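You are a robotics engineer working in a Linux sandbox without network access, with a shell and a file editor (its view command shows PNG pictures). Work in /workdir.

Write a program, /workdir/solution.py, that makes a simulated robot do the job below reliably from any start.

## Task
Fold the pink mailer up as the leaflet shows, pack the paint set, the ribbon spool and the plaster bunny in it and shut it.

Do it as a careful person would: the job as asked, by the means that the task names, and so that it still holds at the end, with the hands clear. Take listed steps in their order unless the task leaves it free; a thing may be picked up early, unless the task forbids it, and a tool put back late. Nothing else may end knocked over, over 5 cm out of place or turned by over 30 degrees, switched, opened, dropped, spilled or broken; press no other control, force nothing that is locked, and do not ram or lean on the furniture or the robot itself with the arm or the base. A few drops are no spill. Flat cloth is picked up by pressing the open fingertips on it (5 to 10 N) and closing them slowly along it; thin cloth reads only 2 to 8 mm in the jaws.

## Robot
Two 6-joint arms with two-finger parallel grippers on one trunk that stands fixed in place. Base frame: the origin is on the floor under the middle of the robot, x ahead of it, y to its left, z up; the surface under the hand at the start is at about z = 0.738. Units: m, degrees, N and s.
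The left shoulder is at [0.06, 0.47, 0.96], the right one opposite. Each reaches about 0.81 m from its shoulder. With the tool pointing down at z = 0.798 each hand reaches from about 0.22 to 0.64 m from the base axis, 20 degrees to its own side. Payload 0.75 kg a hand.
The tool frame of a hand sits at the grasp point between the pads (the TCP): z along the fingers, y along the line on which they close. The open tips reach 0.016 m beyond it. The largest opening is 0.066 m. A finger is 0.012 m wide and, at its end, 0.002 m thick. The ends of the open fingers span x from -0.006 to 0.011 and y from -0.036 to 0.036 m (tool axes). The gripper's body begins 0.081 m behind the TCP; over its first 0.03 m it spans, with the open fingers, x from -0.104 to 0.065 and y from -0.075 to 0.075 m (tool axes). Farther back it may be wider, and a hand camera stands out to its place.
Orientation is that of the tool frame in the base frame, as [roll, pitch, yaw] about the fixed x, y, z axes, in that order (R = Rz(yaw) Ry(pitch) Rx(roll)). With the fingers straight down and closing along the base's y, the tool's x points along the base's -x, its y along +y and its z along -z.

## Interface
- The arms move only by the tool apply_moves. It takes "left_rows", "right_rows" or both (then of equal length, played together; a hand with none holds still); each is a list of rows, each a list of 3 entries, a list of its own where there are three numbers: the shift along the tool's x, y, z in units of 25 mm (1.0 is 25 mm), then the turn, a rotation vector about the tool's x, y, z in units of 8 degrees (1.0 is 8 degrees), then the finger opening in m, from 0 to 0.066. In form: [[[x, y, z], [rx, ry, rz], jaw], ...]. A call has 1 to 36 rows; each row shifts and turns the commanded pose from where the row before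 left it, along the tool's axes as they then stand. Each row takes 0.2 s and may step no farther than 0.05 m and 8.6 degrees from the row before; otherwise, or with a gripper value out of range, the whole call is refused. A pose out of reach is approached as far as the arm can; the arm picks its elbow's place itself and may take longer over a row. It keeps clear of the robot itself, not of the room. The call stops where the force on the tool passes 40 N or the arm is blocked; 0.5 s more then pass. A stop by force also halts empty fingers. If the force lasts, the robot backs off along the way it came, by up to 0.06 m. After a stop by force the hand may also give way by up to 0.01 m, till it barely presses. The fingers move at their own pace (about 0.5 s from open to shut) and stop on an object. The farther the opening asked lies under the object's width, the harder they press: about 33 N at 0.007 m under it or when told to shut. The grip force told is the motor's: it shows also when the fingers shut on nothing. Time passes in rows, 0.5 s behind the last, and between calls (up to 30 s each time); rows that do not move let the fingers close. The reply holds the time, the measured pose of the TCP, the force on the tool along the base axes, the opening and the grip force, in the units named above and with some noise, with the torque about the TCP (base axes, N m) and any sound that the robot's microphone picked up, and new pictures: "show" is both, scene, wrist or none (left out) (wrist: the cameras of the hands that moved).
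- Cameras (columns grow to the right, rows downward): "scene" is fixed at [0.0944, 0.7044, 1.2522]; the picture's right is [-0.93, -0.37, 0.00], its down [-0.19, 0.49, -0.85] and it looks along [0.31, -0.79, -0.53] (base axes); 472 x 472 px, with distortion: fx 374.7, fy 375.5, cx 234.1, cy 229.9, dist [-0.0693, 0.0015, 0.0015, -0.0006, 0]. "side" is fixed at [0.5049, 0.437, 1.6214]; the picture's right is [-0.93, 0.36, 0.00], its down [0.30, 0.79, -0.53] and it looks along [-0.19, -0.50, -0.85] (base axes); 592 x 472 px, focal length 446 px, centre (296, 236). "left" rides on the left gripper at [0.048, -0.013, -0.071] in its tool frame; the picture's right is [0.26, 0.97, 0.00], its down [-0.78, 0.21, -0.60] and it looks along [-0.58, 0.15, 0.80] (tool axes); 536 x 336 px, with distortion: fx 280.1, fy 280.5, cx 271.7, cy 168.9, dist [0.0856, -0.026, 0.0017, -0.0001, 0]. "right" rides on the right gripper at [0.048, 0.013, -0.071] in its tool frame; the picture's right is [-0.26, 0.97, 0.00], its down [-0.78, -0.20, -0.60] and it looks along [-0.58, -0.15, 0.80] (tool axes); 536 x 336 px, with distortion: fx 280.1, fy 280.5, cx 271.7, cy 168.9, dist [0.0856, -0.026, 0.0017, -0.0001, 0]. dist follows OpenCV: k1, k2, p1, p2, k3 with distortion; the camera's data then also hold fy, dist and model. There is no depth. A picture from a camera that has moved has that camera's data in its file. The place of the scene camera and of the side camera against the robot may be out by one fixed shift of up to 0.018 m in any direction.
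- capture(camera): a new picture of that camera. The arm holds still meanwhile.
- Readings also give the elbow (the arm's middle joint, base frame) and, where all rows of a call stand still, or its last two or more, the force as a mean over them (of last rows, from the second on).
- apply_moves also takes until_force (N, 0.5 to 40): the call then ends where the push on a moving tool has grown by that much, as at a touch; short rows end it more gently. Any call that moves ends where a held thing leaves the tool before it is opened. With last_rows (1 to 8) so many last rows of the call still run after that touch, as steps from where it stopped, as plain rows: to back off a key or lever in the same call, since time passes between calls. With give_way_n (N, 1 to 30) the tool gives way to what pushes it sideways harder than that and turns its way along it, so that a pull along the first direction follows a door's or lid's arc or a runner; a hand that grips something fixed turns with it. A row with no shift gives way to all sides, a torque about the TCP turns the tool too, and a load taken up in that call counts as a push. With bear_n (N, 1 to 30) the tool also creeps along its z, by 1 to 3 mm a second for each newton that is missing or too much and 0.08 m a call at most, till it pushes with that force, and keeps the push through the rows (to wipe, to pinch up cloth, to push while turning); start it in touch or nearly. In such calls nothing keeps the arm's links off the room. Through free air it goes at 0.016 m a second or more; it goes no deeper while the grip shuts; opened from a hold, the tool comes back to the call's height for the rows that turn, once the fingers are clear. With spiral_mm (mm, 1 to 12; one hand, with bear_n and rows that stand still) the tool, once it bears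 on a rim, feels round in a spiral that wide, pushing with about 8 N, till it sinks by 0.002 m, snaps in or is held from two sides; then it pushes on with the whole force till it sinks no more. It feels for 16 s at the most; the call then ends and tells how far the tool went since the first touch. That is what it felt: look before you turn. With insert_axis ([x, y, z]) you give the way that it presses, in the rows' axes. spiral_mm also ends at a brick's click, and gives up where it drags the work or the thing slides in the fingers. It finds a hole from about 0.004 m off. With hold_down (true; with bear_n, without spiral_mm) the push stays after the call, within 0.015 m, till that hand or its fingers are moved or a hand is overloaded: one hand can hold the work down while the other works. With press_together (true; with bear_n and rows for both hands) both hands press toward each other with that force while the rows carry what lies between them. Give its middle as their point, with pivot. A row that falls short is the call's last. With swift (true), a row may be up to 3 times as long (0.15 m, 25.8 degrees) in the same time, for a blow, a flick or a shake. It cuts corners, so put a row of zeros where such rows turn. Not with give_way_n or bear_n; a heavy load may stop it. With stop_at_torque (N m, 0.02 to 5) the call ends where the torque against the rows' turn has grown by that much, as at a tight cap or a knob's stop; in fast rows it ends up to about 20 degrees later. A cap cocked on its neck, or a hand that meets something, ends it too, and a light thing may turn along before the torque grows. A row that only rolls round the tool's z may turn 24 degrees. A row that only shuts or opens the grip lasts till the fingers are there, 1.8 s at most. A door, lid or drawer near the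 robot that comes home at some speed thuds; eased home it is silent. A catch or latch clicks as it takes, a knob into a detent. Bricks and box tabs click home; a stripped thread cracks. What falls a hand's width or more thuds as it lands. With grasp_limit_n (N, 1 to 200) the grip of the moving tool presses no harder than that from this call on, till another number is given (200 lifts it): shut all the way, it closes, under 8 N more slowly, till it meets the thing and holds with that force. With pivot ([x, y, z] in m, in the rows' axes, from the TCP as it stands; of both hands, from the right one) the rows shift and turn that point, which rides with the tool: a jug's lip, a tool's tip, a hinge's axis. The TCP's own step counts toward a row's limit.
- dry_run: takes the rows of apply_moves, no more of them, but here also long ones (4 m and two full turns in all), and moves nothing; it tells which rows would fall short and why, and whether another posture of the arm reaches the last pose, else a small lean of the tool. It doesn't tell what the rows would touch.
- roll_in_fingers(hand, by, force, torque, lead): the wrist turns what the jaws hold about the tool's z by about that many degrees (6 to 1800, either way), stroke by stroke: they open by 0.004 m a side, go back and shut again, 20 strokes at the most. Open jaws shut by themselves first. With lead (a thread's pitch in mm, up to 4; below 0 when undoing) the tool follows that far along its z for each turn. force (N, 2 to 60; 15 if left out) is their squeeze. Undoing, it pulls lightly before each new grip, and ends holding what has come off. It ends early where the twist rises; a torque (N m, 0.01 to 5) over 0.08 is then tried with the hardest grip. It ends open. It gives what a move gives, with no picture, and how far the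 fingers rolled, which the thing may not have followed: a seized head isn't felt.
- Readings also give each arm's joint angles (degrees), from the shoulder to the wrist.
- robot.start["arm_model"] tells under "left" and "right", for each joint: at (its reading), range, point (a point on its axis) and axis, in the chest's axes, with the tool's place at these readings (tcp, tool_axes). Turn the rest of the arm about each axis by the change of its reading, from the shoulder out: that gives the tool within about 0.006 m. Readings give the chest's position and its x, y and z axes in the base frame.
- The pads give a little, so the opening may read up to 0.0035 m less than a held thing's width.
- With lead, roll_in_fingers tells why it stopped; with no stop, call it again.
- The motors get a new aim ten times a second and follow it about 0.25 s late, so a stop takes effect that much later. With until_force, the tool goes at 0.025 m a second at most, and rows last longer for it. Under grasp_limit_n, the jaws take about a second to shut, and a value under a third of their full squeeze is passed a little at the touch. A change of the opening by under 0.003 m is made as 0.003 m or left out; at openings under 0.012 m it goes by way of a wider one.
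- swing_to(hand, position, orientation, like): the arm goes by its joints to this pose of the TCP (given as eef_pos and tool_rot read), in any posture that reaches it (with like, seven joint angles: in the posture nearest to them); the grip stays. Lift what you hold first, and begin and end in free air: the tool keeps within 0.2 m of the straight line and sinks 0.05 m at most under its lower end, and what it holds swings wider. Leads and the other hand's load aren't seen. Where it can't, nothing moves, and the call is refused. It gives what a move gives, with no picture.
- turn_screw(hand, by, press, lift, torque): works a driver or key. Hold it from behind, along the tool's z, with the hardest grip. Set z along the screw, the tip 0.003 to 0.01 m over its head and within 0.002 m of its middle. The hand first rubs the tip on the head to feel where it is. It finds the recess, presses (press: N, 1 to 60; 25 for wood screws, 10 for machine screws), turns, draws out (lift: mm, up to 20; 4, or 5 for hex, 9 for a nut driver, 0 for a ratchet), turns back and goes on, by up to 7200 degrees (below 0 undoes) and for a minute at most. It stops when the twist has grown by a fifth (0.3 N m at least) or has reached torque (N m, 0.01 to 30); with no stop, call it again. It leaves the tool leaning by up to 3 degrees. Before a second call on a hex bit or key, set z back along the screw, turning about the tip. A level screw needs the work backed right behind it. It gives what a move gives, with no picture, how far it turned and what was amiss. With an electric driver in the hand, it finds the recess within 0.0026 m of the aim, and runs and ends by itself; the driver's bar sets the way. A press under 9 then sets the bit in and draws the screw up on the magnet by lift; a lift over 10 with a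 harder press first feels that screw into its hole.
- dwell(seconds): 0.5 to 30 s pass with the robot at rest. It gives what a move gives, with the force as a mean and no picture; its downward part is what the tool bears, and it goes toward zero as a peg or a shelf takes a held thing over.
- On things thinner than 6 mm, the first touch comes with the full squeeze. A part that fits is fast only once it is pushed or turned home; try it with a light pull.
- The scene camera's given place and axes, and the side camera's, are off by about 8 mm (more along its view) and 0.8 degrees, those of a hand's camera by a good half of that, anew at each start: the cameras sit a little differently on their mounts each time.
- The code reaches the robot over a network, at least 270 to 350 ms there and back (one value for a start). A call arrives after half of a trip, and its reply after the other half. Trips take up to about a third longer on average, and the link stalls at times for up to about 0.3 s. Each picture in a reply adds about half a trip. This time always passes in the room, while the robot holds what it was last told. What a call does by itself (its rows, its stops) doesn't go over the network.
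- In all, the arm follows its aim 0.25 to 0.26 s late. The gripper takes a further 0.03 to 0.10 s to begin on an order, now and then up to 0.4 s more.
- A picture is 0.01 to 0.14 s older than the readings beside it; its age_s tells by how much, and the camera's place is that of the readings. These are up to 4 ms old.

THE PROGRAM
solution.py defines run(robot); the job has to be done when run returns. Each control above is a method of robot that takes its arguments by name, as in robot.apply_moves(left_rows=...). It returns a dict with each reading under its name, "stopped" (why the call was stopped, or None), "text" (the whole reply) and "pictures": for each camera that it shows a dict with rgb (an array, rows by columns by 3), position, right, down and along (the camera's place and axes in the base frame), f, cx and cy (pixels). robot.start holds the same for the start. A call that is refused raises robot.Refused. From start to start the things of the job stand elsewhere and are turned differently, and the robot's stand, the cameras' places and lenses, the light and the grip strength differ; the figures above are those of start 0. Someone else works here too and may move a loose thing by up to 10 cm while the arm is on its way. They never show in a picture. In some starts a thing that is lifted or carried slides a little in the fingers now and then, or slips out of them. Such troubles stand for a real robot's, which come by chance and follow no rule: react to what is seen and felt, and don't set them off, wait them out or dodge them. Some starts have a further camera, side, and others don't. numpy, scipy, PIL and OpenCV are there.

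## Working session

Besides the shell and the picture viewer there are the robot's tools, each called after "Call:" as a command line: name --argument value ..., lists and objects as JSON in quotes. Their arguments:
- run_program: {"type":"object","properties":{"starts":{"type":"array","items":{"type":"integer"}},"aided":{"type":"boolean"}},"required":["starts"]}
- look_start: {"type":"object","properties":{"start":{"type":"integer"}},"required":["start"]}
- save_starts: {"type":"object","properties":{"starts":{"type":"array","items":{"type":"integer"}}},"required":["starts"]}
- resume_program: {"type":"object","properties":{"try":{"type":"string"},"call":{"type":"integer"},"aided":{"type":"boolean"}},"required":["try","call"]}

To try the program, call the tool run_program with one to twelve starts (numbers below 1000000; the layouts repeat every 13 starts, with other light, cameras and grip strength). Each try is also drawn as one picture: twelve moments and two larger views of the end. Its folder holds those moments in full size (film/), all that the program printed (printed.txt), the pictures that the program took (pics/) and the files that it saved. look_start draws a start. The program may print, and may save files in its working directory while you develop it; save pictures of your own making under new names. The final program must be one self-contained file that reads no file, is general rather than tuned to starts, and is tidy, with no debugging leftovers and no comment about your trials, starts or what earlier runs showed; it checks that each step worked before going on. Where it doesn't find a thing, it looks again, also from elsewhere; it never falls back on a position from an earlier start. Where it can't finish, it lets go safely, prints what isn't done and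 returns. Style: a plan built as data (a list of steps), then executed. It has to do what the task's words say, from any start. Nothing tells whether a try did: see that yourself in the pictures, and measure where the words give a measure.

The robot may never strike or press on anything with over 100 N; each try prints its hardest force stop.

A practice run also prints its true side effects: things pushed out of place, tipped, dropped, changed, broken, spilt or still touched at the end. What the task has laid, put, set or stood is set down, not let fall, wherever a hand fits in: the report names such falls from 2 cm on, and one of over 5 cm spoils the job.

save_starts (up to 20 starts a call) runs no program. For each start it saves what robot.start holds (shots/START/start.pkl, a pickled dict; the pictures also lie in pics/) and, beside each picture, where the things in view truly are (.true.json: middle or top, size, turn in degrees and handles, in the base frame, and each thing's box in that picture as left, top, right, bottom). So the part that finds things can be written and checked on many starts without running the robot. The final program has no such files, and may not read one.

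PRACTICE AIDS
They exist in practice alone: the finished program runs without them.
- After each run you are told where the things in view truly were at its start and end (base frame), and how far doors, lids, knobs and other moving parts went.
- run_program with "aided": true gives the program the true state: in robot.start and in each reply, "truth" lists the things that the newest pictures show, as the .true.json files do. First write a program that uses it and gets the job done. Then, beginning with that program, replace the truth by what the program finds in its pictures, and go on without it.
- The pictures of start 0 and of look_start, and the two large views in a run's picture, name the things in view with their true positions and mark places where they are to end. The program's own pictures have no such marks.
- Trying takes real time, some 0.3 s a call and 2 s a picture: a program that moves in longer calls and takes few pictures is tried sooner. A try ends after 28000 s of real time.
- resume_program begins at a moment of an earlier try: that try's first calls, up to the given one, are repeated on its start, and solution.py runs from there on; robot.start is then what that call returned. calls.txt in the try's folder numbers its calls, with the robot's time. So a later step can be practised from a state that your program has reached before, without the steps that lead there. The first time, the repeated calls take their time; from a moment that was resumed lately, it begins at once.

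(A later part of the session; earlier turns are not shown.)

```bash
cd /workdir && cat src/70_folding.py
```

```text
# ---------------------------------------------------------------- folding

BACK_WALL_PLACE, FRONT_WALL_PLACE, EAR_PLACE = (318, 102, 24), (404, 36, -8), (368, 38, 0)
SIDE_WALL_PLACES = {"left": (388, -35, 0), "right": (388, 35, 0)}
OVERFOLD = 148
END = {"front": -1, "back": 1}


def ear_grasp(end, wall, ear, reach=24, slant=45):
    return grasp(f"left {end} ear", (92 * END[end], 90 + reach), 90 - slant * END[end], 1,
                 {f"{end} wall": wall, f"left {end} ear": ear})


def lid_grasp(wall, slope, place=(220, 40), bearing=45):
    return grasp("lid", place, bearing, 1, {"back wall": wall, "lid": slope - wall})


def lid_slope(job):
    return job.folds["back wall"] + job.folds["lid"]


def take_ear(job, end):
    ear = FlatPanel(job.left, 90 * END[end], 90, 55)
    ear.hook()
    ear.sweep_up(22, 17, 1)
    job.expect({f"left {end} ear": 87})


def hold_floor_front(hand):
    hand.hold_down((-52, 33), (-67, 40, -67))


def lift_back_wall(job):
    """Lifts the back wall, and the lid with it, by its ear."""
    left, right = job.left, job.right
    right.hold_down((88, 70), (-80, 40, 100), (-50, 40, 60), (-50, 15, 150))
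    take_ear(job, "back")
    right.let_up()
    right.park()
    left.slide_to(BACK_WALL_PLACE)
    hold_floor_front(right)
    left.grip(14)
    left.follow(ear_grasp("back", 0, 90))
    left.pinch("the ear")
    job.expect({"back wall": 52, "left back ear": 0})
    left.follow(*[ear_grasp("back", wall, ear) for wall, ear in
                  ((20, 80), (40, 60), (60, 35), (80, 0), (95, -30), (105, -45))], rest=10)
    left.follow(*[ear_grasp("back", wall, ear) for wall, ear in ((85, -25), (70, -10))])
    left.grip(50)
    left.follow(backed(left.aim, 50))
    right.let_up()


def crease_back_wall(job):
    """Folds the back wall far over by the lid, so that it springs back to upright."""
    left, right = job.left, job.right
    bring(job, BACK_WALL_PLACE, 20)
    hold_floor_front(right)
    start = job.folds["back wall"], lid_slope(job)
    left.travel(lid_grasp(*start, (200, 165), 60))
    left.follow(lid_grasp(*start, (200, 120), 60), lid_grasp(*start, (220, 100)), lid_grasp(*start))
    left.pinch("the lid")
    job.expect({"back wall": 80, "lid": -54, "left back ear": -12, "right back ear": -24})
    for wall, slope, force in ((70, 52, 4), (90, 50, 5), (120, 50, 6), (OVERFOLD, 52, 9)):
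        left.follow(Aim(lid_grasp(wall, slope), push=force * toward(0, wall + 90)), speed=40)
    left.crease(toward(0, OVERFOLD + 90))
    left.follow(*[lid_grasp(wall, slope) for wall, slope in ((130, 44), (110, 37), (88, 32))])
    left.grip(40)
    left.follow(lid_grasp(82, 27, (220, 115)), lid_grasp(82, 27, (192, 115), 95), lid_grasp(82, 27, (188, 160), 95))
    right.let_up()


def raise_front_wall(job):
    """Folds the front wall far over by its ear, so that it springs back to upright."""
    left, right = job.left, job.right
    bring(job, FRONT_WALL_PLACE)
    right.hold_down((-88, 60), (-90, 30, 90))
    take_ear(job, "front")
    right.let_up()
    right.hold_down((30, 40), (0, 0, 0))
    left.grip(14)
    left.follow(ear_grasp("front", 0, 90))
    left.pinch("the ear")
    job.expect({"front wall": 88, "left front ear": -12, "right front ear": -15})
    for wall, ear in ((20, 80), (40, 60), (60, 35), (80, 5), (100, -25), (125, -45), (OVERFOLD, -50)):
        left.follow(Aim(ear_grasp("front", wall, ear), push=6 * (wall > 130) * toward(180, wall + 90)))
    left.crease(toward(180, OVERFOLD + 90))
    left.follow(*[ear_grasp("front", wall, ear) for wall, ear in ((130, -40), (110, -30), (90, -25))])
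    left.grip(40)
    left.follow(backed(left.aim, 50))
    left.park()
    right.let_up()


def hold_front_wall(hand, place, force=8, v=42):
    """Pinches the front wall, slides the mailer to that place and presses it down there."""
    tip = grasp("front wall", (-103, v), 150, 1, {"front wall": 88})
    hand.approach(backed(tip, 45), 30)
    hand.follow(tip)
    hand.pinch("the front wall")
    hand.follow(Aim(tip, push=-4 * Z))
    hand.slide_to(place)
    hand.follow(Aim(hand.aim, push=-force * Z))


def bring(job, place, tolerance=8):
    """Slides the mailer to that place, by its front wall or, until that stands, by a wing of the lid."""
    if job.stands_at(place, tolerance):
        return
    if job.folds["front wall"] > 70:
        hand = job.right if job.frame[1, 3] + place[1] < 140 else job.left
        hold_front_wall(hand, place, 4)
    else:
        hand, tip = job.left, lid_grasp(job.folds["back wall"], lid_slope(job), (192, 115), 95)
        hand.approach(backed(tip, 45), 44)
        hand.follow(tip)
        hand.pinch("the lid's wing")
        hand.follow(shifted(tip, 4 * Z))
        hand.slide_to(place)
    hand.let_go(36, 45)
    hand.park()
    job.locate()


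def ear_top_grasp(end, wall, ear, slant=80):
    return grasp(f"left {end} ear", (103 * END[end], 120), 90 - slant * END[end], 1,
                 {f"{end} wall": wall, f"left {end} ear": ear})


def fold_ear(job, side, end):
    """Swings an ear in from above and folds it far over, so that it stays along the floor's edge."""
    hand, name = job.hands[side], f"{side} {end} ear"
    hold_front_wall(hand.other, EAR_PLACE, v=51)
    wall, ear = job.folds[f"{end} wall"], max(job.folds[name], -15)
    hand.travel(backed(ear_top_grasp(end, wall, ear, 32), 45), 38)
    hand.follow(ear_top_grasp(end, wall, ear, 32), Aim(ear_top_grasp(end, wall, 15, 38), 24),
                ear_top_grasp(end, wall, 45, 60), Aim(ear_top_grasp(end, 86, 65), 14))
    hand.pinch("the ear")
    hand.follow(*[ear_top_grasp(end, 88, ear) for ear in np.linspace(75, 153, 6)], rest=20)
    hand.follow(*[ear_top_grasp(end, 88, ear) for ear in (135, 115, 95)])
    job.expect({name: 87})
    hand.let_go()
    hand.park()
    hand.other.let_go()


def side_folds(outer, roll):
    return {"left outer wall": outer, "left wall top": roll / 2, "left inner wall": roll / 2}


def straddle(outer, inner):
    """The hand whose two fingertips are at these places (v, w) across the side wall."""
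    span = np.subtract(inner, outer)
    lean = np.degrees(np.arctan2(span[1], -span[0]))
    return Aim(hand_pose((30, *(outer + span / 2)), -90, lean, 180), min(OPEN, np.linalg.norm(span)))


def raise_side_wall(job, side):
    """Tips the mailer to get a finger under the side wall's edge, and breaks the wall's creases in."""
    hand = job.hands[side]

    def inner_grasp(outer, roll):
        return grasp("left inner wall", (0, 206), 90, 1, side_folds(outer, roll))

    hold_front_wall(hand.other, SIDE_WALL_PLACES[side])
    wall, held = FlatPanel(hand, 0, 165, 72.2), hand.other.aim
    hand.travel(wall.pad(0, 8, 25, OPEN))
    hand.follow(wall.pad(0, 8, 4, OPEN))
    hand.settle()
    hand.other.follow(turn_about((59, 0, 0), 12 * Y) @ held)
    hand.follow(Aim(wall.pad(0, -3, 4), HOOK_JAW), Aim(wall.pad(0, -3, 4), push=-2 * Y), speed=20)
    hand.other.follow(held, Aim(held, push=-8 * Z))
    job.expect({f"{side} outer wall": 33, f"{side} wall top": 8, f"{side} inner wall": 38})
    wall.sweep_up(12, 11, 5)
    hand.follow(inner_grasp(0, 90), inner_grasp(2, 110), rest=10)
    hand.follow(*[inner_grasp(*angles) for angles in ((25, 82), (45, 58), (68, 34))], rest=10)
    hand.follow(inner_grasp(50, 42), inner_grasp(36, 48))
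    hand.let_go()
    hand.other.let_go()


def roll_side_wall(job, side):
    """Stands the outer wall up with one finger while the other rolls the inner wall over the ears."""
    hand, heard = job.hands[side], job.rig.clicks
    hold_front_wall(hand.other, SIDE_WALL_PLACES[side])
    start = straddle((215, 44), (183, 76))
    hand.travel(start.pose, start.jaw)
    job.expect({f"{side} outer wall": 89, f"{side} wall top": 60, f"{side} inner wall": 120})
    hand.follow(straddle((167, 44), (135, 76)), straddle((136, 54), (104, 86)), straddle((113, 54), (81, 86)))
    hand.follow(*[straddle((96, min(54, w)), (v, w)) for v, w in ((60, 80), (56, 65), (58, 52), (66, 42), (76, 38), (83, 38))],
                speed=20)
    hand.grip(0)
    hand.other.let_go()
    job.locate()
    lock_tabs(hand, heard)
    job.expect({f"{side} outer wall": 90, f"{side} wall top": 90, f"{side} inner wall": 90, "back wall": 88})


def lock_tabs(hand, heard):
    """Works the pinched wall while the other hand presses on its top, until its tabs click home."""
    rig, other = hand.rig, hand.other
    top = hand_pose((-36, -89, 75), -5, 49, 88) @ pose((0, 3, 0))
    other.travel(shifted(top, (-6, 0, 12)), 6)
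    other.follow(shifted(top, 5 * Z))
    other.settle()
    other.follow(top, Aim(top, push=-10 * Z), speed=20)
    for force in (20, 22, 25, 25, 25, 25, 25, 25):
        hand.grip(12)
        other.follow(Aim(top, push=-force * Z), rest=10)
        hand.follow(Aim(hand.aim, 0), rest=10)
        hand.grip(14)
        if rig.clicks > heard:
            break
    hand.grip(0)
    other.follow(other.tip, shifted(other.tip, (-4, 0, 8)), backed(shifted(other.tip, 8 * Z), 40))
    other.park()
    hand.let_go(36, 55)
    if rig.clicks == heard:
        raise Trouble("the wall's tabs have not clicked home")
```

```bash
cd /workdir && cat src/60_bench.py src/30_mailer.py
```

```text
# ---------------------------------------------------------------- working on the mailer

PARK = hand_pose((370, 280, 975), -90, 8, 90)
HOOK_LEAN, HOOK_JAW, HOOK_FORCE = 7, 54, 6
HOLDING_FORCE, TABLE_FRICTION = 20, 0.3


def toward(heading, rise=0):
    return np.array([cos(heading) * cos(rise), sin(heading) * cos(rise), sin(rise)])


def pad_pose(place, heading, lean, twist, gap):
    """A hand whose rear finger, seen along the heading, ends at this place."""
    tip = hand_pose(place, heading, lean, twist)
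    return tip @ pose((0, np.sign(tip[:3, 1] @ toward(heading)) * gap / 2, 0))


def grasp(panel, place, bearing, camera, folds):
    """A hand that pinches a panel at that place of the flat blank, reaching in from that bearing,
    with its camera to the left (1) or the right (-1) of the bearing."""
    across, along = toward(bearing + 90 * camera), -toward(bearing)
    flat = pose((*place, CARD / 2), np.column_stack([across, np.cross(along, across), along]))
    return panel_frames(folds)[panel] @ flat


def lowest(tip, gap):
    return carry(tip, list(product((-5, 5), (-gap / 2 - 1.5, gap / 2 + 1.5), [0])))[:, 2].min()


class Hand:
    """One hand, moved in the mailer's frame. The right hand sees that frame mirrored, so that
    v is positive on each hand's own side and one stroke serves for both."""

    def __init__(self, job, name):
        self.job, self.rig, self.name = job, job.rig, name
        self.flip = np.array([1, SIDE[name], 1])

    @property
    def other(self):
        return self.job.hands[OTHER[self.name]]

    @property
    def tip(self):
        return mirrored(self.name, inverse(self.job.frame) @ self.rig.tip(self.name))

    @property
    def aim(self):
        return mirrored(self.name, inverse(self.job.frame) @ self.rig.aim(self.name))

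    @property
    def gap(self):
        return self.rig.gap(self.name)

    def in_room(self, aim):
        aim = aim if isinstance(aim, Aim) else Aim(aim)
        frame = self.job.frame
        return Aim(frame @ mirrored(self.name, aim.pose), aim.jaw, frame[:3, :3] @ (self.flip * aim.push))

    def follow(self, *aims, speed=60, rest=0, **options):
        """Goes through the aims; if the other hand holds the card down, it bears against the pushes."""
        paths = {self.name: [self.in_room(aim) for aim in aims]}
        holder = self.other.name
        held = self.rig.arms[holder].push
        if held[2] < -10 and (any(aim.push[:2].any() for aim in paths[self.name]) or held[:2].any()):
            paths[holder] = [Aim(self.rig.aim(holder), push=np.r_[-0.6 * aim.push[:2], held[2]])
                             for aim in paths[self.name]]
        self.rig.move(paths, speed, rest, **options)

    def travel(self, goal, jaw=OPEN):
        self.rig.travel(self.name, self.in_room(goal).pose, jaw, self.job.obstacles())

    def approach(self, goal, jaw=OPEN):
        """Travels to a pose by the mailer, and follows the mailer if it is moved meanwhile."""
        for _ in range(3):
            self.travel(goal, jaw)
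            if self.job.locate() < 5:
                return
        raise Trouble("the mailer does not stay where it is")

    def settle(self):
        self.rig.settle(self.name)

    def park(self):
        rig, place = self.rig, mirrored(self.name, PARK)
        if max(distance(rig.aim(self.name), place)) > 1:
            rig.travel(self.name, place, OPEN, self.job.obstacles())
        if not rig.arms[self.name].exact:
            rig.anchor(self.name)

    def grip(self, jaw):
        self.follow(Aim(self.aim, jaw), rest=2)

    def pinch(self, what):
        self.grip(0)
        if not 1.0 < self.gap < 12:
            raise Trouble(f"the fingers missed {what}")

    def let_go(self, jaw=30, back=50):
        self.follow(self.tip)
        self.grip(jaw)
        self.follow(backed(self.aim, back), speed=100)

    def break_off(self):
        """Stops pushing, lets go and draws back, from wherever the hand is."""
        rig, arm = self.rig, self.rig.arms[self.name]
        if rig.tip(self.name)[2, 3] - self.job.table > 225 and self.gap > 30:
            return
        tip, jaw, arm.load = rig.tip(self.name), min(OPEN, self.gap + 14), None
        with suppress(Trouble, rig.robot.Refused):
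            rig.move({self.name: [Aim(tip), Aim(tip, jaw)]}, rest=2, grasp_limit_n=FULL_GRIP)
        for away in (backed(shifted(tip, 5 * Z), 50), shifted(tip, 50 * Z), backed(tip, 20)):
            with suppress(Trouble, rig.robot.Refused):
                return rig.move({self.name: [Aim(away, jaw)]}, 60)

    def hold_down(self, place, *stances):
        """Presses the card onto the table with the open fingertips, in the first stance that suits the arm."""
        def suits(tip):
            aim = self.in_room(Aim(tip, OPEN, -HOLDING_FORCE * Z))
            return min(7, self.rig.leeway(self.name, aim.pose), self.rig.room({self.name: aim}) - 5)

        tip = max((hand_pose((*place, 0), *stance) for stance in stances), key=suits)
        tip = shifted(tip, (CARD - lowest(tip, OPEN)) * Z)
        self.approach(shifted(tip, 18 * Z))
        self.follow(shifted(tip, 6 * Z), speed=40)
        self.settle()
        self.follow(tip, Aim(tip, push=-HOLDING_FORCE * Z), speed=20)
        if self.job.locate() > 15:
            raise Trouble("the mailer has moved from under the hand")

    def let_up(self):
        self.follow(self.tip, shifted(self.tip, 15 * Z), speed=100)

    def crease(self, direction):
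        """Presses on that way until the fingertips are at their aim, and gives the crease time to set."""
        push = self.job.frame[:3, :3].T @ self.rig.arms[self.name].push * self.flip
        for _ in range(4):
            short = (self.aim - self.tip)[:3, 3] @ direction
            push = push + np.clip(0.6 * short, 0, 3) * direction
            self.follow(Aim(self.aim, push=push), rest=6)
        if (self.aim - self.tip)[:3, 3] @ direction > 8:
            raise Trouble("the wall does not fold far enough")

    def slide_to(self, place):
        """Slides the mailer to that place (x, y, yaw) by what the fingers pinch."""
        job, goal = self.job, level_pose(*place[:2], self.job.table, place[2])
        down = -self.rig.arms[self.name].push[2]
        job.locate()
        for _ in range(3):
            if job.stands_at(place, 6):
                return
            held = self.tip
            aim = shifted(held, (self.aim - held)[2, 3] * Z)
            way = unit(((goal - job.frame) @ mirrored(self.name, held))[:3, 3])
            push = down * (TABLE_FRICTION * way - Z)
            start, end = (frame @ mirrored(self.name, aim) for frame in (job.frame, goal))
            self.rig.move({self.name: [Aim(start, push=push), Aim(end, push=push), Aim(end, push=-down * Z)]}, 80)
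            reached = self.rig.tip(self.name) @ inverse(mirrored(self.name, held))
            job.frame = level_pose(*reached[:2, 3], job.table, yaw_of(reached))
            job.locate()
        if not job.stands_at(place, 14):
            raise Trouble("the mailer does not slide into place")


@dataclass
class FlatPanel:
    """A panel that lies flat on a hand's side of the mailer, to be stood up by its outer edge."""
    hand: Hand
    u: float
    crease: float
    length: float

    def pad(self, angle, beyond=0.0, above=0.0, gap=HOOK_JAW, lean=HOOK_LEAN):
        """The hand with its outer fingertip at the edge of the panel when that is raised so far."""
        place = (self.u, self.crease + beyond, above) + self.length * toward(90, angle)
        return pad_pose(place, -90, lean, 180, gap)

    def hook(self):
        """Bears against the edge with one fingertip and lifts it by friction, so that it stays ajar."""
        def lifting(angles):
            return [Aim(self.pad(angle), push=-HOOK_FORCE * toward(90, max(angle - 8, 0.75 * angle)))
                    for angle in angles]

        hand = self.hand
        hand.travel(self.pad(0, 3.5, 25, OPEN))
        hand.follow(self.pad(0, 3.5, 7, OPEN), speed=50)
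        hand.settle()
        for _ in range(6):
            height = lowest(hand.tip, OPEN)
            if height < 0.5:
                break
            hand.follow(shifted(hand.aim, -max(0.7, 0.8 * height) * Z), speed=20)
        hand.follow(Aim(hand.aim, HOOK_JAW), rest=1)
        hand.follow(Aim(shifted(hand.aim, 2.5 * Y), push=-HOOK_FORCE * Y - 2 * Z))
        hand.follow(*lifting((0, 4)), speed=3)
        hand.follow(*lifting((8, 14, 20)), speed=10)
        hand.follow(*lifting((30, 40, 50)), speed=25, rest=5)
        hand.follow(self.pad(50), self.pad(50, 25), self.pad(22, 9, 13), self.pad(22, 9, -16))

    def sweep_up(self, start, under, force):
        """Swings the panel upright with its edge on the outer finger's pad, and pinches it from above."""
        def upright(depth):
            return hand_pose((self.u, self.crease, self.length - depth), twist=180)

        self.hand.follow(*[Aim(self.pad(angle, 0, -under, lean=lean), push=-push * toward(90, angle / 2))
                           for angle, lean, push in np.linspace((start, HOOK_LEAN, force), (64, 0, 1), 5)],
                         Aim(upright(20), 14), upright(30), speed=40)
        self.hand.pinch("the raised panel")

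# ---------------------------------------------------------------- the mailer

CARD = 3.0


@dataclass
class Panel:
    """A panel's outline in the flat blank and the crease that joins it to its parent."""
    parent: str
    crease: tuple
    axis: tuple
    corners: np.ndarray


def make_panels():
    def panel(parent, crease, axis, corners, flip=(1, 1)):
        flat = np.array(corners, float) * flip
        if flip[0] * flip[1] < 0:
            flat = flat[::-1]
        return Panel(parent, np.array([*crease, CARD / 2]), axis, np.c_[flat, np.full(len(flat), CARD / 2)])

    ear = [(62, 90), (125.5, 90), (124, 120), (110, 145), (66, 145), (62, 141)]
    wing = [(130.7, 81.5), (234.8, 81.5), (214, 142.3), (178.5, 142.3), (165, 134.2), (150.2, 122),
            (140.2, 110), (133.7, 97)]
    panels = {
        "floor": panel(None, (0, 0), Z, [(-59, -93.3), (59, -93.3), (59, 93.3), (-59, 93.3)]),
        "front wall": panel("floor", (-59, 0), Y, [(-127.5, -90), (-59, -90), (-59, 90), (-127.5, 90)]),
        "back wall": panel("floor", (59, 0), -Y, [(59, -90), (128, -90), (128, 90), (59, 90)]),
        "lid": panel("back wall", (128, 0), -Y, [(128, -81.5), (242.4, -81.5), (242.4, 81.5), (128, 81.5)]),
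        "tuck flap": panel("lid", (242.4, 0), -Y, [(242.4, -78.2), (288, -77.5), (299, -71.7), (304.5, -60),
                                                  (304.5, 60), (299, 71.7), (288, 77.5), (242.4, 78.2)])}
    for hand, side in SIDE.items():
        axis, flip = side * X, (1, side)
        panels[hand + " front ear"] = panel("front wall", (0, side * 90), axis, ear, (-1, side))
        panels[hand + " back ear"] = panel("back wall", (0, side * 90), axis, ear, flip)
        panels[hand + " lid wing"] = panel("lid", (0, side * 81.5), axis, wing, flip)
        panels[hand + " outer wall"] = panel("floor", (0, side * 93.3), axis,
                                             [(-60.3, 93.3), (60.3, 93.3), (60.3, 162.3), (-60.3, 162.3)], flip)
        panels[hand + " wall top"] = panel(hand + " outer wall", (0, side * 162.3), axis,
                                           [(-55.5, 162.3), (55.5, 162.3), (55.3, 169), (-55.3, 169)], flip)
        panels[hand + " inner wall"] = panel(hand + " wall top", (0, side * 169), axis,
                                             [(-55.3, 169), (55.3, 169), (53, 237.2), (-53, 237.2)], flip)
    return panels


PANELS = make_panels()


def panel_frames(folds):
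    """For each panel, what takes it from the flat blank to its place at these fold angles."""
    frames = {}
    for name, panel in PANELS.items():
        frames[name] = frames.get(panel.parent, np.eye(4)) @ turn_about(panel.crease, folds.get(name, 0) * panel.axis)
    return frames



@lru_cache(None)
def panel_points(name):
    """Points along a panel's edges and over its face, in the flat blank."""
    corners = PANELS[name].corners
    rim = np.vstack([np.linspace(a, b, int(np.linalg.norm(b - a) / 7) + 1, endpoint=False)
                     for a, b in zip(corners, np.roll(corners, -1, 0))])
    middle = corners.mean(0)
    return np.vstack([rim] + [middle + share * (rim[::skip] - middle) for share, skip in ((0.7, 2), (0.4, 4), (0.1, 12))])


def card_points(folds):
    """Points all over the mailer at these fold angles."""
    return np.vstack([carry(frame, panel_points(name)) for name, frame in panel_frames(folds).items()])
```

```bash
cd /workdir && cat src/50_motion.py src/41_clearance.py src/78_job.py src/90_run.py
```

```text
# ---------------------------------------------------------------- moving the arms

OPEN = 66.0
GENTLE_GRIP, FULL_GRIP = 13, 200
ROW_TIME, MOST_ROWS = 0.2, 36
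LENS, SIGHT = np.array([45, -13, -87.0]), unit([-0.45, 0.11, 0.88])
TURNING_PLACE = np.array([420, 280, 930.0])
STIFFNESS = np.array([43, 265, 227, 80, 37, 10.4])


def hand_pose(place, heading=0.0, lean=0.0, twist=0.0):
    """Fingers that lean from straight down so as to point toward the heading.

    The twist is the bearing of the hand's camera from the fingers before they lean.
    """
    down = turn(twist * Z) @ np.diag([1.0, -1, -1])
    return pose(place, turn(lean * np.array([sin(heading), -cos(heading), 0])) @ down)


def backed(tip, by):
    return tip @ pose(-by * Z)


def view_pose(hand, target, away, lean, twist):
    """A hand whose camera shows the target from that far away, just past the fingertips."""
    place = (LENS + away * SIGHT) * (1, SIDE[hand], 1)
    return hand_pose(target, twist, lean, twist) @ pose(-place)


def mirrored(hand, frame):
    """A pose of the left hand as it is, or its mirror image for the right hand."""
    flip = np.diag([1, SIDE[hand], 1, 1])
    return flip @ frame @ flip


def give(hand, joints, push):
    """By how much the soft joints yield when the fingertips push with this force."""
    if not np.any(push):
        return np.zeros(6)
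    levers = np.array([forward(hand, joints + 0.01 * one)[:3, 3] for one in np.eye(6)]) - forward(hand, joints)[:3, 3]
    return np.degrees(levers / 1000 / np.radians(0.01) @ push / STIFFNESS)


@dataclass(eq=False)
class Aim:
    """Where the fingertips are to be, how far open (None: as they are) and how they are to push."""
    pose: np.ndarray
    jaw: float = None
    push: np.ndarray = field(default_factory=lambda: np.zeros(3))

    def toward(self, goal, count):
        jaws = np.linspace(self.jaw, self.jaw if goal.jaw is None else goal.jaw, count + 1)[1:]
        pushes = np.linspace(self.push, goal.push, count + 1)[1:]
        return [Aim(*parts) for parts in zip(between(self.pose, goal.pose, count), jaws, pushes)]


class Arm:
    """One arm's commands. Each joint is led by as much as its friction holds it back."""

    def __init__(self, hand, reading):
        self.hand = hand
        self.jaw, self.load = OPEN, None
        self.restart(reading)
        self.lead = np.array([[-0.3, -1.8, -1.0, -0.3, -0.15, -0.35], [0.3, -0.5, 0.1, 0.35, 0.3, 0.5]])

    def led(self):
        rising = (1 + self.sense) / 2
        lead = (1 - rising) * self.lead[0] + rising * self.lead[1]
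        return forward(self.hand, self.aim + lead + give(self.hand, self.aim, self.push))

    def lead_to(self, joints, aim):
        self.sense = np.clip(self.sense + (joints - self.aim) / 0.04, -1, 1)
        self.aim, self.push = joints, aim.push
        return self.led(), aim.jaw

    def row(self, command, jaw):
        step = TIP_FROM_TCP @ inverse(self.command) @ command @ inverse(TIP_FROM_TCP)
        self.command, self.jaw = command, jaw
        return [(step[:3, 3] / 25).tolist(), (turn_vector(step[:3, :3]) / 8).tolist(), float(np.clip(jaw, 0, OPEN)) / 1000]

    def restart(self, reading):
        """After a stop the robot goes on from about where the arm has got to."""
        self.aim, self.command = read_joints(reading, self.hand), read_pose(reading, self.hand)
        self.sense, self.push, self.exact = np.zeros(6), np.zeros(3), False

    def learn(self, joints):
        """Adjusts the leads by how far the joints came to rest from their aim, in free air."""
        short = np.clip(self.aim - joints, -0.6, 0.6)
        self.lead[0] += 0.7 * short * (self.sense == -1)
        self.lead[1] += 0.7 * short * (self.sense == 1)


class Rig:
    """The robot, moved by true poses of its fingertips."""

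    def __init__(self, robot):
        self.robot, self.reading = robot, robot.start
        self.calibration = Calibration()
        self.arms = {hand: Arm(hand, robot.start) for hand in HANDS}
        self.fixed_cameras = [name for name in ("scene", "side") if name in robot.start["pictures"]]
        self.clicks = 0

    def tip(self, hand):
        return self.calibration.true_pose(hand, read_joints(self.reading, hand))

    def aim(self, hand):
        return self.calibration.true_pose(hand, self.arms[hand].aim)

    def gap(self, hand):
        return 1000 * self.reading[hand + "_finger_gap"]

    def leeway(self, hand, tip):
        return leeway(self.calibration.joints_for(hand, tip))

    def look(self, name):
        picture = Picture(name, self.robot.capture(camera=name)["pictures"][name], self.reading)
        picture.camera = self.calibration.camera(picture)
        return picture

    def anchor(self, hand):
        """Makes the robot's own command known exactly; the hand must be in free air."""
        arm = self.arms[hand]
        tcp = arm.command @ inverse(TIP_FROM_TCP)
        self.reading = self.robot.swing_to(
            hand=hand, position=(tcp[:3, 3] / 1000).tolist(), like=self.reading[hand + "_joint angles"],
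            orientation=Rotation.from_matrix(tcp[:3, :3]).as_euler("xyz", degrees=True).tolist())
        arm.exact = True

    def send(self, commands, rest=0, **options):
        """Plays equally long lists of commands and openings for one hand or both.

        The robot stops whenever card slides off the fingers; unless something is carried, it is sent on.
        """
        arms = [self.arms[hand] for hand in commands]
        stages = list(zip(*commands.values()))
        stages += stages[-1:] * rest
        while stages:
            rows, begun = [[] for _ in arms], []
            for index, stage in enumerate(stages):
                steps = [distance(arm.command, command) for arm, (command, _) in zip(arms, stage)]
                count = int(np.ceil(max(1, *(max(shift / 45, spin / 8.4) for shift, spin in steps))))
                if begun and len(begun) + count > MOST_ROWS:
                    break
                begun += [index] * count
                for arm, own, (command, jaw) in zip(arms, rows, stage):
                    own += [arm.row(part, jaw) for part in between(arm.command, command, count)]
            self.reading = self.robot.apply_moves(**{arm.hand + "_rows": own for arm, own in zip(arms, rows)}, **options)
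            self.clicks += self.reading["text"].count("click")
            stopped, done = self.reading["stopped"], begun[-1] + 1
            if stopped and "left the tool" in stopped and not any(arm.load for arm in arms):
                row = re.search(r"row (\d+)", stopped)
                done = begun[min(int(row[1]), len(begun)) - 1 if row else -1]
                for arm in arms:
                    arm.command, arm.exact = read_pose(self.reading, arm.hand), False
            elif stopped or "out of reach" in self.reading["text"]:
                for arm in arms:
                    arm.restart(self.reading)
                raise Trouble(stopped or "an arm fell short of its aim")
            stages = stages[done:]

    def room(self, aims, obstacles=None):
        """How far the hands at these aims keep from the robot and the obstacles."""
        tips = {hand: aims[hand].pose if hand in aims else self.tip(hand) for hand in HANDS}
        gaps = {hand: aims[hand].jaw if hand in aims and not self.arms[hand].load else self.gap(hand) for hand in HANDS}
        room = [hands_apart(tips, gaps)]
        for hand, aim in aims.items():
            joints = self.calibration.joints_for(hand, aim.pose)
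            if leeway(joints) < 0:
                return -np.inf
            room.append(off_platform(forward(hand, joints + give(hand, joints, aim.push)), gaps[hand]))
            if obstacles is not None:
                solids = filter(None, (hand_solid(round(gaps[hand])), self.arms[hand].load))
                room += [solid.away(carry(inverse(aim.pose), obstacles)).min() for solid in solids]
        return min(room)

    def vet(self, ways):
        """Refuses ways that an arm cannot go, or on which a hand would meet the robot."""
        room = [self.room(dict(zip(ways, stage))) for stage in zip(*ways.values())]
        if not min(room) > min(3, room[0] - 3):
            raise Trouble("an arm cannot follow its path")

    def move(self, paths, speed=120.0, rest=0, **options):
        """Takes the hands through their lists of aims, in step with each other."""
        ways = {hand: [Aim(self.aim(hand), self.arms[hand].jaw, self.arms[hand].push)] for hand in paths}
        for stage in zip(*paths.values()):
            count = 1
            for hand, goal in zip(paths, stage):
                last = ways[hand][-1]
                shift, spin = distance(last.pose, goal.pose)
                strain = np.abs(give(hand, self.arms[hand].aim, goal.push - last.push)).max()
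                count = max(count, int(np.ceil(max(shift / (speed * ROW_TIME), spin / 7, strain))))
            for hand, goal in zip(paths, stage):
                ways[hand] += ways[hand][-1].toward(goal, count)
        ways = {hand: way[1:] for hand, way in ways.items()}
        self.vet(ways)
        self.send({hand: [self.arms[hand].lead_to(self.calibration.joints_for(hand, aim.pose), aim) for aim in way]
                   for hand, way in ways.items()}, rest, **options)

    def leg(self, hand, start, end):
        """Aims along a straight line or, for a wide turn, as the joints would swing but without dipping."""
        first, last = (self.calibration.joints_for(hand, aim.pose) for aim in (start, end))
        if first is None or last is None:
            return [end]
        count = 1 + int(max(np.abs(last - first).max() / 7, distance(start.pose, end.pose)[0] / 20))
        aims = start.toward(end, count)
        if np.abs(last - first).max() > 60:
            for aim, joints in zip(aims, np.linspace(first, last, count + 1)[1:]):
                swung = self.calibration.true_pose(hand, joints)
                aim.pose = shifted(swung, (aim.pose - swung)[2, 3] * Z)
        return aims

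    def travel(self, hand, goal, jaw, obstacles):
        """Takes a hand to the goal by the shortest of a few ways round that keeps clear."""
        start, end = Aim(self.aim(hand), max(self.arms[hand].jaw, self.gap(hand))), Aim(goal, jaw)

        def exits(aim):
            tip = aim.pose
            places = [tip, *(shifted(tip, by * Z) for by in (30, 80, 160)), *(backed(tip, by) for by in (40, 110))]
            places += [shifted(place, (-30, 110 * SIDE[hand], 0)) for place in places[:4]]
            return [Aim(place, aim.jaw) for place in places]

        def length(corners):
            return np.linalg.norm(np.diff([aim.pose[:3, 3] for aim in corners], axis=0), axis=1).sum()

        def wanted(aim):
            return min(14, *(room - 2 + 0.1 * distance(aim.pose, near.pose)[0] for near, room in tight))

        @lru_cache(None)
        def clear(first, last, slack):
            return all(self.room({hand: aim}, obstacles) > wanted(aim) - slack for aim in self.leg(hand, first, last)[::-1])

        tight = [(aim, self.room({hand: aim}, obstacles)) for aim in (start, end)]
        aside = [Aim(pose(TURNING_PLACE * (1, SIDE[hand], 1), aim.pose[:3, :3]), aim.jaw) for aim in (start, end)]
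        ways = [(start, out, *detour, back, end) for out, detour, back in product(exits(start), ([], aside), exits(end))]
        for slack, way in product((0, 8), sorted(ways, key=length)):
            pairs = list(zip(way, way[1:]))
            if all(clear(*pair, slack) for pair in pairs[-1:] + pairs):
                leaving, *rest = (self.leg(hand, *pair) for pair in pairs)
                return self.move({hand: sum(rest, [Aim(aim.pose) for aim in leaving])}, speed=200)
        raise Trouble(f"the {hand} hand finds no clear way")

    def settle(self, hand, tolerance=1.5, tries=3):
        """Brings a hand that is in free air onto its aim."""
        arm = self.arms[hand]
        for attempt in range(tries + 1):
            joints = read_joints(self.reading, hand)
            arm.learn(joints)
            if distance(self.tip(hand), self.aim(hand))[0] <= tolerance or attempt == tries:
                return
            off = np.abs(arm.aim - joints) > 0.12
            arm.sense[off] = np.sign(arm.aim - joints)[off]
            self.send({hand: [(arm.led(), arm.jaw)]}, rest=1)

# ---------------------------------------------------------------- keeping the hands clear

PLATFORM_FRONT, PLATFORM_END, PLATFORM_TOP = 170.0, 610.0, 833.0
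FINGER_SECTIONS = ((0, (-5, 5), 1.5), (-30, (-15, 11.5), 13.6), (-55, (-24, 22), 23), (-70, (-30, 30), 24),
                   (-97, (-30, 30), 25))
BODY_BLOCKS = (((-30, 30), (-75, 75), (-127, -97)), ((-110, -30), (-22, 22), (-162, -115)),
               ((30, 65), (-28, 28), (-127, -88)), ((-36, 36), (-32, 32), (-240, -127)))


class Solid:
    """A union of convex parts, with points all over its surface."""

    def __init__(self, parts):
        self.hulls = [ConvexHull(part) for part in parts]
        shares = np.array([(i, j, 12 - i - j) for i in range(13) for j in range(13 - i)]) / 12
        points = np.vstack([shares @ hull.points[face] for hull in self.hulls for face in hull.simplices])
        corners = np.vstack(parts)
        self.points = np.vstack([corners, points[np.unique(np.round(points / 12), axis=0, return_index=True)[1]]])

    def away(self, points):
        """How far points lie outside, or a little less."""
        return np.min([(points @ hull.equations[:, :3].T + hull.equations[:, 3]).max(-1) for hull in self.hulls], 0)


@lru_cache(None)
def hand_solid(gap):
    fingers = [[(x, side * (gap / 2 + y), z) for z, xs, thick in FINGER_SECTIONS for x in xs for y in (0, thick)]
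               for side in (1, -1)]
    return Solid(fingers + [list(product(*block)) for block in BODY_BLOCKS])


def hands_apart(tips, gaps):
    solids = {hand: hand_solid(round(gaps[hand])) for hand in HANDS}
    return min(solids[hand].away(carry(inverse(tips[hand]) @ tips[other], solids[other].points)).min()
               for hand, other in OTHER.items())


def off_platform(tip, gap):
    """How far a hand keeps from the robot's platform, and from the walls that may stand at its ends."""
    x, y, z = carry(tip, hand_solid(round(gap)).points).T
    return min(np.maximum(x - PLATFORM_FRONT, z - PLATFORM_TOP).min(), PLATFORM_END - np.abs(y).max())


# ---------------------------------------------------------------- the job

SURE, SETTLED, NEW, UNKNOWN = 1.0, 4.0, 8.0, 35.0
TRIES = 4


class Job:
    """What is known of the work: where the mailer and the things are and how far each crease is folded."""

    def __init__(self, robot):
        self.rig = Rig(robot)
        self.hands = {name: Hand(self, name) for name in HANDS}
        self.left, self.right = self.hands.values()
        self.frame, self.attempt = None, 0
        self.folds, self.doubts = dict.fromkeys(CREASES, 0.0), dict.fromkeys(CREASES, SURE)
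        self.handled = set()
        self.loose, self.packed, self.vacated = {}, {}, []

    @property
    def table(self):
        return self.frame[2, 3]

    def card(self):
        return carry(self.frame, card_points(self.folds))

    def obstacles(self, but=None):
        return np.vstack([self.card()] + [carry(where, thing.points) for thing, where in self.loose.items() if thing is not but])

    def stands_at(self, place, tolerance):
        shift, spin = distance(self.frame, level_pose(*place[:2], self.table, place[2]))
        return max(shift, 2.2 * spin) < tolerance

    def expect(self, folds):
        """Notes the angles at which these creases should come to rest."""
        self.folds.update(folds)
        self.doubts.update(dict.fromkeys(folds, NEW))
        self.handled.update(folds)

    def locate(self):
        """Finds the mailer and its folds in new pictures; tells how far it is from where it was thought to be."""
        pictures = [self.rig.look(name) for name in (*self.rig.fixed_cameras, *HANDS)]
        finds = []
        for reach, x, y in ((12, 0, 0), (50, 0, 0), (40, 70, 0), (40, -70, 0), (40, 0, 70), (40, 0, -70)):
            finds.append(track(pictures, shifted(self.frame, (x, y, 0)), self.folds, reach, self.doubts))
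            if finds[-1][1] > 0.7:
                break
        shape, confirmed = max(finds, key=lambda find: find[1])
        if confirmed < 0.5:
            raise Trouble("the mailer does not look as it should")
        for name, doubt in self.doubts.items():
            if doubt > SURE:
                self.folds[name], self.doubts[name] = shape.folds[name], SETTLED
        shift, spin = distance(self.frame, shape.frame)
        self.frame = shape.frame
        return max(shift, 2.2 * spin)

    def stand_back(self):
        for hand in self.hands.values():
            hand.park()
        self.locate()

    def recover(self):
        """Frees both hands, whatever they were at, and looks at the mailer afresh."""
        for hand in self.hands.values():
            hand.break_off()
        self.doubts.update(dict.fromkeys(self.handled, UNKNOWN))
        self.stand_back()


def survey(job):
    calibrate(job.rig)
    job.frame = job.rig.calibration.blank


@dataclass
class Step:
    """One step of the job, and the range in which it has to leave each of some creases."""
    what: str
    action: callable
    args: tuple = ()
    result: dict = field(default_factory=dict)

    def check(self, job):
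        for name, (low, high) in self.result.items():
            if not low <= job.folds[name] <= high:
                raise Trouble(f"the {name} is folded by {job.folds[name]:.0f} degrees")


PLAN = [
    Step("find the flat mailer", survey),
    Step("find the things", find_things),
    Step("lift the back wall", lift_back_wall, (), {"back wall": (30, 100)}),
    Step("stand the back wall up", crease_back_wall, (), {"back wall": (68, 100)}),
    Step("stand the front wall up", raise_front_wall, (), {"front wall": (76, 102)}),
    *(Step(f"fold the {side} {end} ear in", fold_ear, (side, end), {f"{side} {end} ear": (70, 110)})
      for side, end in product(HANDS, ("back", "front"))),
    Step("raise the right wall", raise_side_wall, ("right",), {"right outer wall": (18, 100)}),
    Step("roll the right wall in and lock it", roll_side_wall, ("right",), {"right outer wall": (82, 98)}),
    Step("raise the left wall", raise_side_wall, ("left",), {"left outer wall": (18, 100)}),
    Step("roll the left wall in and lock it", roll_side_wall, ("left",), {"left outer wall": (82, 98)}),
    Step("fold the tuck flap", fold_flap, (), {"tuck flap": (66, 100)}),
    *(Step(f"fold the lid's {side} wing", fold_wing, (side,), {f"{side} lid wing": (79, 100)}) for side in HANDS),
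    *(Step(f"pack the {thing.name}", pack, (thing,)) for thing in THINGS),
    Step("raise the lid", raise_lid, (), {"lid": (-6, 30)}),
    Step("shut the lid", shut_lid, (), {"lid": (84, 98)})]


def perform(job, step):
    """Does a step and checks it, trying again if it goes wrong; tells whether it got done."""
    job.handled.clear()
    for job.attempt in range(TRIES):
        try:
            if job.attempt and job.frame is not None:
                job.recover()
            step.action(job, *step.args)
            job.stand_back()
            step.check(job)
            return True
        except (Trouble, job.rig.robot.Refused) as trouble:
            print(f"Trying to {step.what}: {trouble}.")
    return False


def run(robot):
    job = Job(robot)
    for number, step in enumerate(PLAN):
        if not perform(job, step):
            with suppress(Trouble, robot.Refused):
                if job.frame is not None:
                    job.recover()
            print("Not done: " + "; ".join(left.what for left in PLAN[number:]) + ".")
            return
    print("The mailer is folded, packed and shut.")
```

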